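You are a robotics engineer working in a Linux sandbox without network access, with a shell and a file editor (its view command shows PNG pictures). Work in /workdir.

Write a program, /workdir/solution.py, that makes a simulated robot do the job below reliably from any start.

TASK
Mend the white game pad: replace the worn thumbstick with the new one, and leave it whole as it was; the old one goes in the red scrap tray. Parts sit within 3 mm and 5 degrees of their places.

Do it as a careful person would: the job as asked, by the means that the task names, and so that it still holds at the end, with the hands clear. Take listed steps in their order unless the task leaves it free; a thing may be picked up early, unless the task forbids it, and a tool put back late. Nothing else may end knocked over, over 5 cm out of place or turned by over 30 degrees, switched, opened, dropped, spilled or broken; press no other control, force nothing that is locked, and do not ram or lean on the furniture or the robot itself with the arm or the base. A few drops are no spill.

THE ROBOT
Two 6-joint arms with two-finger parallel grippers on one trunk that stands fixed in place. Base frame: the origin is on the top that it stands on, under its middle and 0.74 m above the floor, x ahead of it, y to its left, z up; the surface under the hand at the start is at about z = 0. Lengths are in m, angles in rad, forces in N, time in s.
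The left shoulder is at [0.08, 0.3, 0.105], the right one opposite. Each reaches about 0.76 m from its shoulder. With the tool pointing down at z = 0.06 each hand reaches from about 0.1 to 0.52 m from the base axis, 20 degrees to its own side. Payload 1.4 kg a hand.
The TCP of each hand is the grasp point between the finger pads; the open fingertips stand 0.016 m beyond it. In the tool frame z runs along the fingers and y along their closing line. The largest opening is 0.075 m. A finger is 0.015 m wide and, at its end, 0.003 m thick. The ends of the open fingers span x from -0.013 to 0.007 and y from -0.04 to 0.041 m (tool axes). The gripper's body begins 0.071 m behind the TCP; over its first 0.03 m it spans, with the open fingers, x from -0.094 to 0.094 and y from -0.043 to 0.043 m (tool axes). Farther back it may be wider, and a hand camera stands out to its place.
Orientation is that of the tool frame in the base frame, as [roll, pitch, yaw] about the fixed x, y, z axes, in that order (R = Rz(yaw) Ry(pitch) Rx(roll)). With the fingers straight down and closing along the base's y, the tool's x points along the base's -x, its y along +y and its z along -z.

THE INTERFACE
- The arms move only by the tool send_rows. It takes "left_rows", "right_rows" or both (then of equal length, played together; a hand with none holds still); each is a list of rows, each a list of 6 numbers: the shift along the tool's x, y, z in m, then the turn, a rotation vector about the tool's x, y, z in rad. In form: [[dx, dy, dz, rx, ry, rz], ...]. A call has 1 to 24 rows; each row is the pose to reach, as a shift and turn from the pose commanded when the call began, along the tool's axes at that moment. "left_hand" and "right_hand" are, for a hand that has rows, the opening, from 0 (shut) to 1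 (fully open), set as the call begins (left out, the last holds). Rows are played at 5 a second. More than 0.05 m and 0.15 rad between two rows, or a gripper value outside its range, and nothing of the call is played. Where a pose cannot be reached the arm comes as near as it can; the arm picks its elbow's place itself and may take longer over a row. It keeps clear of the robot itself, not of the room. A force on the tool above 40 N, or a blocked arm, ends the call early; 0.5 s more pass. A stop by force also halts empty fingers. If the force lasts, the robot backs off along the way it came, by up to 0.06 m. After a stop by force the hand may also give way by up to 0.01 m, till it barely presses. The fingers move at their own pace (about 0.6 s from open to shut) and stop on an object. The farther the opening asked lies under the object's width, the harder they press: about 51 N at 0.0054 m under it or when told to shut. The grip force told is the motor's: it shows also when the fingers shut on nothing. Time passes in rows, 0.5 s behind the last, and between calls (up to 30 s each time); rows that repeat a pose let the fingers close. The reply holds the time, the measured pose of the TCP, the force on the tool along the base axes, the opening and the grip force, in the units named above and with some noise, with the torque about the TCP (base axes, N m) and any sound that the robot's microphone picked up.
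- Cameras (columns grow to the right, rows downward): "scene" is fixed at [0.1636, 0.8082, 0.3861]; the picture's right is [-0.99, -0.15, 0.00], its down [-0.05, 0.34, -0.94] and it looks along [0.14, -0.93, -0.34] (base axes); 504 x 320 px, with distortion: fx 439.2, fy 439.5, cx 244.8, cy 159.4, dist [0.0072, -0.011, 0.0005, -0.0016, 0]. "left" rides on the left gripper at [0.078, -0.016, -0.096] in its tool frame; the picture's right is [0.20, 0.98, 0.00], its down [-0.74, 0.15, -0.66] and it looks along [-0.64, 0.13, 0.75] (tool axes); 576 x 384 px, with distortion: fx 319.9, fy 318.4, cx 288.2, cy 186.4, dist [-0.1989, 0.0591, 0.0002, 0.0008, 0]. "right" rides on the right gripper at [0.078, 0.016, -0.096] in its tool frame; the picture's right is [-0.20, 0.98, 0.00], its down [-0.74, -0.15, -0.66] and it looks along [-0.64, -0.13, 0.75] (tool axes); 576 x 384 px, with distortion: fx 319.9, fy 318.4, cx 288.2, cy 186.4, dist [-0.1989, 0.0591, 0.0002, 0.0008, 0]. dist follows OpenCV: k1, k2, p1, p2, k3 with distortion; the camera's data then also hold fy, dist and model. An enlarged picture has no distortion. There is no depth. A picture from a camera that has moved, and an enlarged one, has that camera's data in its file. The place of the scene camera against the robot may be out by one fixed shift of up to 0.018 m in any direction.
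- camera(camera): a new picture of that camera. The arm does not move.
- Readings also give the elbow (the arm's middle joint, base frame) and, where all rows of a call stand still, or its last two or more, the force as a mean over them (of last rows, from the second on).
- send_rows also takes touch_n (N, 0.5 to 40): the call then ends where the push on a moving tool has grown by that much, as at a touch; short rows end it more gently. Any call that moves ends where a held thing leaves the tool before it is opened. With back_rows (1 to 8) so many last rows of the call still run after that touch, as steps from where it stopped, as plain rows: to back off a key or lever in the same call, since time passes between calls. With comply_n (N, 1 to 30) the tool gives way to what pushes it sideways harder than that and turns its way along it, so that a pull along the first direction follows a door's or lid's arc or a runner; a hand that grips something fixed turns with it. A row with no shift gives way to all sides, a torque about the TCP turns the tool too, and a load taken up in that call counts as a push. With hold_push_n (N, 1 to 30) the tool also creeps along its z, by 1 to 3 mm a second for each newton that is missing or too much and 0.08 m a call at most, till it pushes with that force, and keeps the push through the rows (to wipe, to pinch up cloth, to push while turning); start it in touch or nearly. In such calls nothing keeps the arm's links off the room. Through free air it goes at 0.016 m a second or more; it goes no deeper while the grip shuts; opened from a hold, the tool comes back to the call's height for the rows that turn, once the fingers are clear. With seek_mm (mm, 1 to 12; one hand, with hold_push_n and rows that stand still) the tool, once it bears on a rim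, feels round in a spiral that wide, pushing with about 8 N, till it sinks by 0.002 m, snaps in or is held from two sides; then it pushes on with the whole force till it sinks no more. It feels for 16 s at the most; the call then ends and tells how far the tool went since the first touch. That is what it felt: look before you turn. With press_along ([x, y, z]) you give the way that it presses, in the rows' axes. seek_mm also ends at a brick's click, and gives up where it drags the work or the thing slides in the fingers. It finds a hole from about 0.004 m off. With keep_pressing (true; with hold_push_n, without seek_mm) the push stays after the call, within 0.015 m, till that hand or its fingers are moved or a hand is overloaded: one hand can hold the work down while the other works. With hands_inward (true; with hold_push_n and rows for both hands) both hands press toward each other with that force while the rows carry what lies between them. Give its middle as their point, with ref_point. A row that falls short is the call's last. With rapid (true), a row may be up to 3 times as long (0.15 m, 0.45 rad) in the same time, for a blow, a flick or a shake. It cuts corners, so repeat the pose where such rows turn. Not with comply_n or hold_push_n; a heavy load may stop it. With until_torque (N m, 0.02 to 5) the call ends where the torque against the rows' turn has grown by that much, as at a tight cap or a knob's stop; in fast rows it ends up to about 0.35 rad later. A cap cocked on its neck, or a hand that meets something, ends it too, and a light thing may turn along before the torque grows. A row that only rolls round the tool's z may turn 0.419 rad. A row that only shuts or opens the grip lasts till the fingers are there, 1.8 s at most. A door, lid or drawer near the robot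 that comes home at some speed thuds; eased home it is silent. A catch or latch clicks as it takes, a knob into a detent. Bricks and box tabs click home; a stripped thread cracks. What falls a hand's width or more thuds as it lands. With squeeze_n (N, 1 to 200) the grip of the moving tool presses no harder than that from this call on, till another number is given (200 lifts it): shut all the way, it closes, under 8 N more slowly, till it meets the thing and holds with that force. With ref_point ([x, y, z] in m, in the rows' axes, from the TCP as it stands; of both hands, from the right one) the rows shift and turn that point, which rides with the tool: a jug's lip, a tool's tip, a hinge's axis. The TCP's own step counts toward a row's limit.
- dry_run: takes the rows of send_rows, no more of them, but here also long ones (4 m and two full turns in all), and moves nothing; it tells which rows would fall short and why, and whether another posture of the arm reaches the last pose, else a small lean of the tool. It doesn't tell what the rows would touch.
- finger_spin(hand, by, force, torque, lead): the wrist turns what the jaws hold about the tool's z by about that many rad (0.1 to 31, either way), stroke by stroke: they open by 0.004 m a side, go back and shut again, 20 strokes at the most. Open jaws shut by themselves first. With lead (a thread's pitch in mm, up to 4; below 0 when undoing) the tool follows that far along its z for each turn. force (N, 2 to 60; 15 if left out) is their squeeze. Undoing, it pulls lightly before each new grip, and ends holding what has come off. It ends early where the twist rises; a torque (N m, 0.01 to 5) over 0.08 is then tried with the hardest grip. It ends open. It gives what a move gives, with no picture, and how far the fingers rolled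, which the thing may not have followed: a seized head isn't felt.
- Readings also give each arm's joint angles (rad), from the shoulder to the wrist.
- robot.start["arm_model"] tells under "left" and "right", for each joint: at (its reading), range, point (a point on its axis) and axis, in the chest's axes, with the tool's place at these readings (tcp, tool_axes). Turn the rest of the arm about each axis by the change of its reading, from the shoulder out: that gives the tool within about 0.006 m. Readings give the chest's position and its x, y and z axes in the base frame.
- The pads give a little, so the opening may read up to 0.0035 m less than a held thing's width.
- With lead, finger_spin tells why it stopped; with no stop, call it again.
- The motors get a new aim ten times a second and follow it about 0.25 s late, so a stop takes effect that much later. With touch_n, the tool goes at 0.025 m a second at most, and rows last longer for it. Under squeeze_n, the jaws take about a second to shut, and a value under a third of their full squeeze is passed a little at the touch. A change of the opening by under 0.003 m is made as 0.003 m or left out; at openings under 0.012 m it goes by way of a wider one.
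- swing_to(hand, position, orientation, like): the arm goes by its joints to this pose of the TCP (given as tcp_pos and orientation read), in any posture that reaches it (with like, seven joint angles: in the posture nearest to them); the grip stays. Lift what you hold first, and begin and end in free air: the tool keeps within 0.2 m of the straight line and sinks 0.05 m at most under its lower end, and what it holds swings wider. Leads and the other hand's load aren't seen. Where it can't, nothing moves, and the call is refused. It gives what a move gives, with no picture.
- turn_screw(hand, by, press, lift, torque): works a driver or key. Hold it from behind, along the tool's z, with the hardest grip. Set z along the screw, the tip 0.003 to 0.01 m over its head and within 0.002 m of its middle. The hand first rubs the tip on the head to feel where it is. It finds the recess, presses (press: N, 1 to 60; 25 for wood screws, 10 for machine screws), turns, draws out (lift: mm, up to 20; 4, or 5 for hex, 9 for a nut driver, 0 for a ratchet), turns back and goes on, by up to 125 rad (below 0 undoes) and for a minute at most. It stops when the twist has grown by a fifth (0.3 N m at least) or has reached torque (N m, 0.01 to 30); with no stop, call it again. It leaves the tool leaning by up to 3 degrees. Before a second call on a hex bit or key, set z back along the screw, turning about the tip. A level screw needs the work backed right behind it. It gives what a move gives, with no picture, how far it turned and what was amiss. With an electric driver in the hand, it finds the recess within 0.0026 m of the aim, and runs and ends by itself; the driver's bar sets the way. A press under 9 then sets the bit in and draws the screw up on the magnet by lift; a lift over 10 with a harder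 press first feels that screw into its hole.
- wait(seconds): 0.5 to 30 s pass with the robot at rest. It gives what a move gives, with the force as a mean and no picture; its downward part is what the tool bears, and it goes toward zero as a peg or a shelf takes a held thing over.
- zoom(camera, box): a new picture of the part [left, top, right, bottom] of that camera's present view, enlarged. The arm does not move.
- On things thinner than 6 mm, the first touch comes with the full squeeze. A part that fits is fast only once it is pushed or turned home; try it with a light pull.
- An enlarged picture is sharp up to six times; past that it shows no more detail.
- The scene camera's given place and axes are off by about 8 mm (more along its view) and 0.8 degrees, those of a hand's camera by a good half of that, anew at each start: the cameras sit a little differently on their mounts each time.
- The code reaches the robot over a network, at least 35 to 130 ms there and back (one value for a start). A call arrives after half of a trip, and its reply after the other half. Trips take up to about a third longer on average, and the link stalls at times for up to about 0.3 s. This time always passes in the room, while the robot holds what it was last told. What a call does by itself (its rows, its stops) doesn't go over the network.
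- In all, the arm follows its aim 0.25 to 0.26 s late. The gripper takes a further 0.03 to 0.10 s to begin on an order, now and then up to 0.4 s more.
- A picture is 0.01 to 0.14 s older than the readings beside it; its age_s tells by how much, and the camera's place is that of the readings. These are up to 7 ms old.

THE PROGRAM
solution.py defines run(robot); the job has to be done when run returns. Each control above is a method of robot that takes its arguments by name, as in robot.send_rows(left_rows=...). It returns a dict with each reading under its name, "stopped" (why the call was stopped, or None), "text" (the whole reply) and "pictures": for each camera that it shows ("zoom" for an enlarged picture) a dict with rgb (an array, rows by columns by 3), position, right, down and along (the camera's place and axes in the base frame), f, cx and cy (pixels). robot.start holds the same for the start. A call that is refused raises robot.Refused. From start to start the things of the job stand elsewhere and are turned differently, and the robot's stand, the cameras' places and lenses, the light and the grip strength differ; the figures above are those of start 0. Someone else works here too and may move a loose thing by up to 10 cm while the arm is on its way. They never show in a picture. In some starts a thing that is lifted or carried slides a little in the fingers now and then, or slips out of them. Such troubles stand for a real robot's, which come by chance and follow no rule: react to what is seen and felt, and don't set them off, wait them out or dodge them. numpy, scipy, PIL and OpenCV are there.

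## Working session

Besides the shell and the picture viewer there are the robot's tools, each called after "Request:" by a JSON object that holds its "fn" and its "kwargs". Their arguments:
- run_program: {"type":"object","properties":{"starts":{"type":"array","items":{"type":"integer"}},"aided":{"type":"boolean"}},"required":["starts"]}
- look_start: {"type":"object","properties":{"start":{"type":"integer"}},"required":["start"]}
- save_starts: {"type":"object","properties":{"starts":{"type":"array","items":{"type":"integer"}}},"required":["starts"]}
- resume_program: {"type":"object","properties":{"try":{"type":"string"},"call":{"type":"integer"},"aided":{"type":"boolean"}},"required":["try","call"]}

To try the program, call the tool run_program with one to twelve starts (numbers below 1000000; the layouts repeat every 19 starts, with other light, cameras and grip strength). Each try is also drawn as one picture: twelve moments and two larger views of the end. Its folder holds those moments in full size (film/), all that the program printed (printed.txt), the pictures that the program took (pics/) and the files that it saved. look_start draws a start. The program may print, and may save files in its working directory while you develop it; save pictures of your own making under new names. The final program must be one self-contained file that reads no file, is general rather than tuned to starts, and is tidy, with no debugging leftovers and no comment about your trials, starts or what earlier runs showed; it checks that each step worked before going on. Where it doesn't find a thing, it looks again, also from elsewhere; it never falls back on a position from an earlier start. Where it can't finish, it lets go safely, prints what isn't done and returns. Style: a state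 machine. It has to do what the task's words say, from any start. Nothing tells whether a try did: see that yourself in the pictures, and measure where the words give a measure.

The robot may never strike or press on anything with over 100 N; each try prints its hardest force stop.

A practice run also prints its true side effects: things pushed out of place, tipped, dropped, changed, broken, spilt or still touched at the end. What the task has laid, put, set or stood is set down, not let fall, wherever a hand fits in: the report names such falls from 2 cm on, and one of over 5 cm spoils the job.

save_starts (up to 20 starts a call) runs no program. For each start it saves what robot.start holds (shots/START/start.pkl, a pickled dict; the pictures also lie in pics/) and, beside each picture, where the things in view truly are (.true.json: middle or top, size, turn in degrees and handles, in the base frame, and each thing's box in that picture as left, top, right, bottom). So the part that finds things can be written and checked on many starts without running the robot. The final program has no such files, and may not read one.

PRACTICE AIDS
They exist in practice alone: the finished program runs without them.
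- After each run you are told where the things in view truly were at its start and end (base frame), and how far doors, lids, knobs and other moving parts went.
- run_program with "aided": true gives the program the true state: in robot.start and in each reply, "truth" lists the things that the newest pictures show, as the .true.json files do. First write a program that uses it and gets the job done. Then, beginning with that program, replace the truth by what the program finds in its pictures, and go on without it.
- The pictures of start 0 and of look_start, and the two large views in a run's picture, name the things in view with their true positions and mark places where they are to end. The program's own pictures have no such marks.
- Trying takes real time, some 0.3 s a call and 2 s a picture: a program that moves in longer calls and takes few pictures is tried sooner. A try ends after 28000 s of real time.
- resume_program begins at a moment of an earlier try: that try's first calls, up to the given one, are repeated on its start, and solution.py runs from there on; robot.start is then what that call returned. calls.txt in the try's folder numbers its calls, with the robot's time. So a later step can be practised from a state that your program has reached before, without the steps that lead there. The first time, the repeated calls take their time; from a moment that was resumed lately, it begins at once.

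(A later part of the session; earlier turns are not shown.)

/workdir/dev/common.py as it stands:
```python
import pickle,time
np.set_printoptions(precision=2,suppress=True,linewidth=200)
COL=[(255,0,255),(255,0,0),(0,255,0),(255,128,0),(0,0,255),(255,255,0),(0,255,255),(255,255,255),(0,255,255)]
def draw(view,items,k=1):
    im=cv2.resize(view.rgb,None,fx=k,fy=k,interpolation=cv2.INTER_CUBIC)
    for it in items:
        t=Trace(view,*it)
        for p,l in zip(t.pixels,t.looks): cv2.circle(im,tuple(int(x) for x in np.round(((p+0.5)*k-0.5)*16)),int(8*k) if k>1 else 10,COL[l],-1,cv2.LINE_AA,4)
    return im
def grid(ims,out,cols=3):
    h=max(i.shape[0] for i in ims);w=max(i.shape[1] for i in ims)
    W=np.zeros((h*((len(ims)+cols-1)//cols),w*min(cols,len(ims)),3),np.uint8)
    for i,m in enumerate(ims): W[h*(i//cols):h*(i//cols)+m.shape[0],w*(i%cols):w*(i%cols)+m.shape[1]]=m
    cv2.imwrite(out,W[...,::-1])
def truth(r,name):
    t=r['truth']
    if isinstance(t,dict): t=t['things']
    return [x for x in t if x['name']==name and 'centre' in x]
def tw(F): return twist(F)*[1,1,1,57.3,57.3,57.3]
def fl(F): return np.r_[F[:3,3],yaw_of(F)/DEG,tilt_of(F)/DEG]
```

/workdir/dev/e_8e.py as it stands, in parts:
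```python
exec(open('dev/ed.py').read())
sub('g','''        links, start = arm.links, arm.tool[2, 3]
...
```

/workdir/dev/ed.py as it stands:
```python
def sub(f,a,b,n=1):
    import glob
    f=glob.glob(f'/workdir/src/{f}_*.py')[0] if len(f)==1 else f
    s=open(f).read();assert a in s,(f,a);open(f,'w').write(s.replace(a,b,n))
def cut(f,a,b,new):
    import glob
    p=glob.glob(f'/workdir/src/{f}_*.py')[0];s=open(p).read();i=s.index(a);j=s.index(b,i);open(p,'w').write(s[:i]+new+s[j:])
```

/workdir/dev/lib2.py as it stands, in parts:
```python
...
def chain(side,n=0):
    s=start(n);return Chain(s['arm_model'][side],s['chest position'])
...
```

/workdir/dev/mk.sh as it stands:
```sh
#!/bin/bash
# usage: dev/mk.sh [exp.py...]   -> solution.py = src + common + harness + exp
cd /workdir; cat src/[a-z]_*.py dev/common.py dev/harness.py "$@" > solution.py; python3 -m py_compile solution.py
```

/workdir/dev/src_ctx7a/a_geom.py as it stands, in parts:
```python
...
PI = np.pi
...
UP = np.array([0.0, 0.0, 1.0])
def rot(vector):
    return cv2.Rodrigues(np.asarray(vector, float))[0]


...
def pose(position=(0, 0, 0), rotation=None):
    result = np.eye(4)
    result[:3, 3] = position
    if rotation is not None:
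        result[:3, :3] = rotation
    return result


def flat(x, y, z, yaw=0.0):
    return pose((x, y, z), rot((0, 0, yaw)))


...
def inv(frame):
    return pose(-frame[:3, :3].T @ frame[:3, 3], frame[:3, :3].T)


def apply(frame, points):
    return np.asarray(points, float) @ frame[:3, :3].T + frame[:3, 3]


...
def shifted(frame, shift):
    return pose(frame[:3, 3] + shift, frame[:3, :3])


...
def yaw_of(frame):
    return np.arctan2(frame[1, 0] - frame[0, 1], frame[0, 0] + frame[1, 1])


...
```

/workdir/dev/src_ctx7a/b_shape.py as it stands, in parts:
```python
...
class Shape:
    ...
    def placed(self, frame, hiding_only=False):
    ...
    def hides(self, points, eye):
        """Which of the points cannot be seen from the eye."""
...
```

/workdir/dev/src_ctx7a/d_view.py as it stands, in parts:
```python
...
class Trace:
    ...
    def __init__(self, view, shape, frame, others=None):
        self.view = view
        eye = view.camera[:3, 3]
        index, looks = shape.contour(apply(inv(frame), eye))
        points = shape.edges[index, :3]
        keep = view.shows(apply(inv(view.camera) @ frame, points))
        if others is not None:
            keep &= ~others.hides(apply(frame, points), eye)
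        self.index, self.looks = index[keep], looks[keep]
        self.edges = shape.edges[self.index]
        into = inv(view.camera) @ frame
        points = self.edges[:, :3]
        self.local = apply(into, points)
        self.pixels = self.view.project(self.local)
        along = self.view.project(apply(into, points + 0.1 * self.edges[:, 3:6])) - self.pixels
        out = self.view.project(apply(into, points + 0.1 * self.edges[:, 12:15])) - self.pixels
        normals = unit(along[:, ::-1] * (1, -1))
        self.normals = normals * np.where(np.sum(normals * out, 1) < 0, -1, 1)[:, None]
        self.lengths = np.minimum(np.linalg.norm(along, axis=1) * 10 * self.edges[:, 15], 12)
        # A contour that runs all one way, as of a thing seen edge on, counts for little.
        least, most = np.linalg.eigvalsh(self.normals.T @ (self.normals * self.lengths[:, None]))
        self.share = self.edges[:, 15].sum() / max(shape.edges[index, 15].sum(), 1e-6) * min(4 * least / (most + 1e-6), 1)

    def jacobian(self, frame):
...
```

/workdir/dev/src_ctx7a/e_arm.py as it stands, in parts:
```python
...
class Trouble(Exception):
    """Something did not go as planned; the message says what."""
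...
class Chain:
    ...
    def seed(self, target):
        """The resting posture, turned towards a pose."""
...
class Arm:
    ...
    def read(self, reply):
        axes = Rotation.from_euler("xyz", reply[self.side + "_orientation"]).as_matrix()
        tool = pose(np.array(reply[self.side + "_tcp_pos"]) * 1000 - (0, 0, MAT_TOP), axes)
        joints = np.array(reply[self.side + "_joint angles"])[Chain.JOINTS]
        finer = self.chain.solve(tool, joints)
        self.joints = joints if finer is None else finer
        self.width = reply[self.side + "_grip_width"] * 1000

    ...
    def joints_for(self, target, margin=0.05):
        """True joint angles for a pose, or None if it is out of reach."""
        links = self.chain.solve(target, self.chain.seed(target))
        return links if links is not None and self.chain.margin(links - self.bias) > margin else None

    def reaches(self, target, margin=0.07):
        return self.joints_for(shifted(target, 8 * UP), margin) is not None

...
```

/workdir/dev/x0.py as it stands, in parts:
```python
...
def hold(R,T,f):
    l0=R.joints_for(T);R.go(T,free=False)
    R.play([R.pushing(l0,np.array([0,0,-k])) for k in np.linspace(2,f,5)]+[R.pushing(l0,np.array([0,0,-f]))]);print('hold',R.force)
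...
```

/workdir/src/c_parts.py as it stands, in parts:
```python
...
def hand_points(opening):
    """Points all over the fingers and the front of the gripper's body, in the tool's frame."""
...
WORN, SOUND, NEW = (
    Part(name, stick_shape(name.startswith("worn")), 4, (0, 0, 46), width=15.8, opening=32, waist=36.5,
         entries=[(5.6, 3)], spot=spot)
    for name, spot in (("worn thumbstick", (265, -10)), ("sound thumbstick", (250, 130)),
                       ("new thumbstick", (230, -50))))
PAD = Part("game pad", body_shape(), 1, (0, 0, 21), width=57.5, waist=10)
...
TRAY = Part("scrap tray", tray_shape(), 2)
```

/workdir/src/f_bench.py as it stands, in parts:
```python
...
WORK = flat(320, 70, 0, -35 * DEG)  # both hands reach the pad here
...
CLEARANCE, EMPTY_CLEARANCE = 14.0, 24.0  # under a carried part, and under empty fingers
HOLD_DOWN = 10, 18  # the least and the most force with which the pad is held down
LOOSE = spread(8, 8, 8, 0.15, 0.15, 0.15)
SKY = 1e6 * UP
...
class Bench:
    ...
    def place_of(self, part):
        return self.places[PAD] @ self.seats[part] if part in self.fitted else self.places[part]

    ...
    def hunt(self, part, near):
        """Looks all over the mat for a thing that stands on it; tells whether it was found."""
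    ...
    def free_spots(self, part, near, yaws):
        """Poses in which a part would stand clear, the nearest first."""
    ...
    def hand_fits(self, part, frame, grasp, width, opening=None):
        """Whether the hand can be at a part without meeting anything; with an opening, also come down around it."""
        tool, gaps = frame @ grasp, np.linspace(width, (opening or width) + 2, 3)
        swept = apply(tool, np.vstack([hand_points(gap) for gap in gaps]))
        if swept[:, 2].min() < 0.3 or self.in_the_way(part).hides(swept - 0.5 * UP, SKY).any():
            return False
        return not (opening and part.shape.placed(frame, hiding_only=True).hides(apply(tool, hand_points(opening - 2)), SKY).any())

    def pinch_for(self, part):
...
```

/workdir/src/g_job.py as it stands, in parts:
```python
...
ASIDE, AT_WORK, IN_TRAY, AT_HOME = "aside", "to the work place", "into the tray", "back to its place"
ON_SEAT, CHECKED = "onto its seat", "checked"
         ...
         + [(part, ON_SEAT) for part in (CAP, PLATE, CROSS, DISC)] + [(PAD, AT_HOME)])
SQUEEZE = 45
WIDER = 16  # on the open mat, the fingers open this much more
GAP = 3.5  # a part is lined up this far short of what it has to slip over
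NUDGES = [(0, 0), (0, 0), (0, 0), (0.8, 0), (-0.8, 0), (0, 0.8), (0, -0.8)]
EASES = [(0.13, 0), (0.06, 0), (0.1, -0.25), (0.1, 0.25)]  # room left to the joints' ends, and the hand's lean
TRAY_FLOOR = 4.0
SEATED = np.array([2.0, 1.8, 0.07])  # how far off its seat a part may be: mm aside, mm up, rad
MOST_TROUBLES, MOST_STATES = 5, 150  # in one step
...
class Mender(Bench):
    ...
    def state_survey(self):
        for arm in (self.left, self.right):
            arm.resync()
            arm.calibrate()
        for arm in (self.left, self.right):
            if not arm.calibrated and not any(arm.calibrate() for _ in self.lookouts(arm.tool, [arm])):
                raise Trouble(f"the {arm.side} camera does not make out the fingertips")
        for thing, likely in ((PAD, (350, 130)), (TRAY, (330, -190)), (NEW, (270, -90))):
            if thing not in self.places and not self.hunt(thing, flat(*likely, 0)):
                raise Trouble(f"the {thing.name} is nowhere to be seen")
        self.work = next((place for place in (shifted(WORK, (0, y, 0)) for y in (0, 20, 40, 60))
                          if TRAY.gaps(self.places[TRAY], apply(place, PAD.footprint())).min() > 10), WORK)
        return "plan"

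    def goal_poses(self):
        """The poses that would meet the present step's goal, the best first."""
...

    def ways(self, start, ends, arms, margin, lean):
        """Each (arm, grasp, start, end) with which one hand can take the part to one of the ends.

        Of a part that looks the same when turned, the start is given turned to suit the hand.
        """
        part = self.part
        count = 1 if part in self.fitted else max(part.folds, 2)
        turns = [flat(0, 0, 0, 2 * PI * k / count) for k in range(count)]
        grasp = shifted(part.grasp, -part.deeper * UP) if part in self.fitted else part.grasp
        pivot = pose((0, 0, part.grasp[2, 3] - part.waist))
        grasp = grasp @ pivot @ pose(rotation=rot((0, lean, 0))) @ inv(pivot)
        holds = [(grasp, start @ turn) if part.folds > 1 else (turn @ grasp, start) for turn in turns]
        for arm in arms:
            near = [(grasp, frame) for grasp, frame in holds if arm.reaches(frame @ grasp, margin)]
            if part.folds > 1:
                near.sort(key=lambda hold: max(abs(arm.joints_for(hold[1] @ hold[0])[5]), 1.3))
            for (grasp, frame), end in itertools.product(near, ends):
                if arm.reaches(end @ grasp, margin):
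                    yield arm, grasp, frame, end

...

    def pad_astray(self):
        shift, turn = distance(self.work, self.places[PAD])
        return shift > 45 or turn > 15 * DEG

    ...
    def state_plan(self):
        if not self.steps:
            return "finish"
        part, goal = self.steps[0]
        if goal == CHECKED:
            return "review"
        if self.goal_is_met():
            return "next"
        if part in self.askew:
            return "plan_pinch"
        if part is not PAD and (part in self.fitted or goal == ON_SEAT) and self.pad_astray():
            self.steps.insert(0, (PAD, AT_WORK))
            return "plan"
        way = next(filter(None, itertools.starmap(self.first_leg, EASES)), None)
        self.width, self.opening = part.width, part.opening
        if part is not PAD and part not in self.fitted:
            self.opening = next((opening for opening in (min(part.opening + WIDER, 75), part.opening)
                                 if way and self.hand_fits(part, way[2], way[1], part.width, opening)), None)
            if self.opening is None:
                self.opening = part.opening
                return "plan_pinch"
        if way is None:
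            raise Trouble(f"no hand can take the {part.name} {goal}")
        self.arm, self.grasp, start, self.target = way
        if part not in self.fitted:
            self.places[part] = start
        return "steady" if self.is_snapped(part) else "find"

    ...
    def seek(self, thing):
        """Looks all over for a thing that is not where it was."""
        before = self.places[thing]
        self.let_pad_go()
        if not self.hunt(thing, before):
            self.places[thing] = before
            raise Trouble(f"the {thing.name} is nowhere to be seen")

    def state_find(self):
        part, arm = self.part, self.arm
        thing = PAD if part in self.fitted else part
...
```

```bash
cd /workdir && cat > dev/e_8f.py <<'E'
exec(open('dev/ed.py').read())
sub('g','''        for thing, likely in ((PAD, (350, 130)), (TRAY, (330, -190)), (NEW, (270, -90))):
            if thing not in self.places and not self.hunt(thing, flat(*likely, 0)):
''','''        for thing, side in ((PAD, LEFT_SIDE), (TRAY, RIGHT_SIDE), (NEW, NEAR_SIDE)):
            if thing not in self.places and not self.hunt(thing, side):
''')
sub('g','SQUEEZE = 45\n','''# Where the search for a thing begins; one that looks the same when turned is taken to face this way.
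LEFT_SIDE, RIGHT_SIDE, NEAR_SIDE = flat(350, 130, 0), flat(330, -190, 0), flat(270, -90, 0, -PI / 2)
SQUEEZE = 45
''')
cut('g','    def ways(','    def pad_astray','''    def ways(self, start, ends, arms, margin, lean, any_facing=False):
        """Each (arm, grasp, start, end) with which one hand can take the part to one of the ends.

        With `any_facing`, the start is given turned to suit the hand; else the grasp is turned.
        """
        part = self.part
        count = 1 if part in self.fitted else max(part.folds, 2)
        turns = [flat(0, 0, 0, 2 * PI * k / count) for k in range(count)]
        grasp = shifted(part.grasp, -part.deeper * UP) if part in self.fitted else part.grasp
        pivot = pose((0, 0, part.grasp[2, 3] - part.waist))
        grasp = grasp @ pivot @ pose(rotation=rot((0, lean, 0))) @ inv(pivot)
        holds = [(grasp, start @ turn) if any_facing else (turn @ grasp, start) for turn in turns]
        for arm in arms:
            near = [(grasp, frame) for grasp, frame in holds if arm.reaches(frame @ grasp, margin)]
            near.sort(key=lambda hold: max(abs(arm.joints_for(hold[1] @ hold[0], -1)[5]), EASY_TWIST))
            for (grasp, frame), end in itertools.product(near, ends):
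                if arm.reaches(end @ grasp, margin):
                    yield arm, grasp, frame, end

    def first_leg(self, margin, lean):
        """The way to the goal, or else to a spot where the part changes hands or is gripped anew."""
        part, goal = self.steps[0]
        start, ends, both = self.place_of(part), self.goal_poses(), (self.left, self.right)
        first_arms = both[:1] if part.hold and part in self.fitted else both
        last_arms = both[:1] if goal == ON_SEAT else first_arms
        any_facing = part.folds > 1 and goal != ASIDE
        way = next(self.ways(start, ends, last_arms, margin, lean, any_facing), None)
        self.last_leg = way is not None
        if way is None:
            yaws = yaw_of(WORK) + np.array([0, -0.6, -1.2, 0.6, 1.2, 1.8, -1.8][:1 if part.folds > 1 else None])
            spots = itertools.islice(self.free_spots(part, part.spot or WORK[:2, 3], yaws), 80)
            way = next((first for spot in spots for first in self.ways(start, [spot], first_arms, margin, lean)
                        if next(self.ways(spot, ends, last_arms, margin, 0, any_facing), None)), None)
        return way

''')
sub('g','TRAY_FLOOR = 4.0\n','EASY_TWIST = 1.3  # of the wrist\nTRAY_FLOOR = 4.0\n')
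cut('g','        way = next(filter(None, itertools.starmap','        return "steady" if','''        way = next(filter(None, itertools.starmap(self.first_leg, EASES)), None)
        loose = part is not PAD and part not in self.fitted
        opening = way and (self.opening_for(part, way[2], way[1]) if loose else part.opening)
        if not opening and loose:
            return "plan_pinch"
        if not opening:
            raise Trouble(f"no hand can take the {part.name} {goal}")
        self.arm, self.grasp, start, self.target = way
        self.width, self.opening = part.width, opening
        if loose:
            self.places[part] = start
''')
sub('g','WIDER = 16  # on the open mat, the fingers open this much more\n','')
sub('f','HOLD_DOWN = 10','WIDER = 16  # on the open mat, the fingers open this much more\nHOLD_DOWN = 10')
sub('f','''        return not (opening and part.shape.placed(frame, hiding_only=True).hides(apply(tool, hand_points(opening - 2)), SKY).any())
''','''        itself = part.shape.placed(frame, hiding_only=True)
        return not (opening and itself.hides(apply(tool, hand_points(opening - 2)), SKY).any())

    def opening_for(self, part, frame, grasp):
        """How wide the fingers have room to be when they come down around a part on the mat, or None."""
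        openings = min(part.opening + WIDER, 75), part.opening
        return next((wide for wide in openings if self.hand_fits(part, frame, grasp, part.width, wide)), None)
''')
sub('d','''        self.share = self.edges[:, 15].sum() / max(shape.edges[index, 15].sum(), 1e-6) * min(4 * least / (most + 1e-6), 1)
''','''        shown = self.edges[:, 15].sum() / max(shape.edges[index, 15].sum(), 1e-6)
        self.share = shown * min(4 * least / (most + 1e-6), 1)
''')
E
python3 dev/e_8f.py; dev/mk.sh; grep -n "joints_for" src/*.py | cut -c1-160
```

```text
src/e_arm.py:139:    def joints_for(self, target, margin=0.05):
src/e_arm.py:145:        return self.joints_for(shifted(target, 8 * UP), margin) is not None
src/e_arm.py:151:            links = self.joints_for(pose(target[:3, 3], rot(axis * lean) @ target[:3, :3]), margin)
src/g_job.py:98:            near.sort(key=lambda hold: max(abs(arm.joints_for(hold[1] @ hold[0], -1)[5]), EASY_TWIST))
```

```bash
cd /workdir && cat > dev/e_8g.py <<'E'
exec(open('dev/ed.py').read())
sub('g','abs(arm.joints_for(hold[1] @ hold[0], -1)[5])','abs(arm.chain.seed(hold[1] @ hold[0])[5])')
sub('g','''        if not self.hunt(thing, before):
            self.places[thing] = before
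            raise Trouble(f"the {thing.name} is nowhere to be seen")
''','''        try:
            if not self.hunt(thing, before):
                raise Trouble(f"the {thing.name} is nowhere to be seen")
        finally:
            self.places.setdefault(thing, before)
''')
E
python3 dev/e_8g.py; dev/mk.sh
```

```text
(no output)
```

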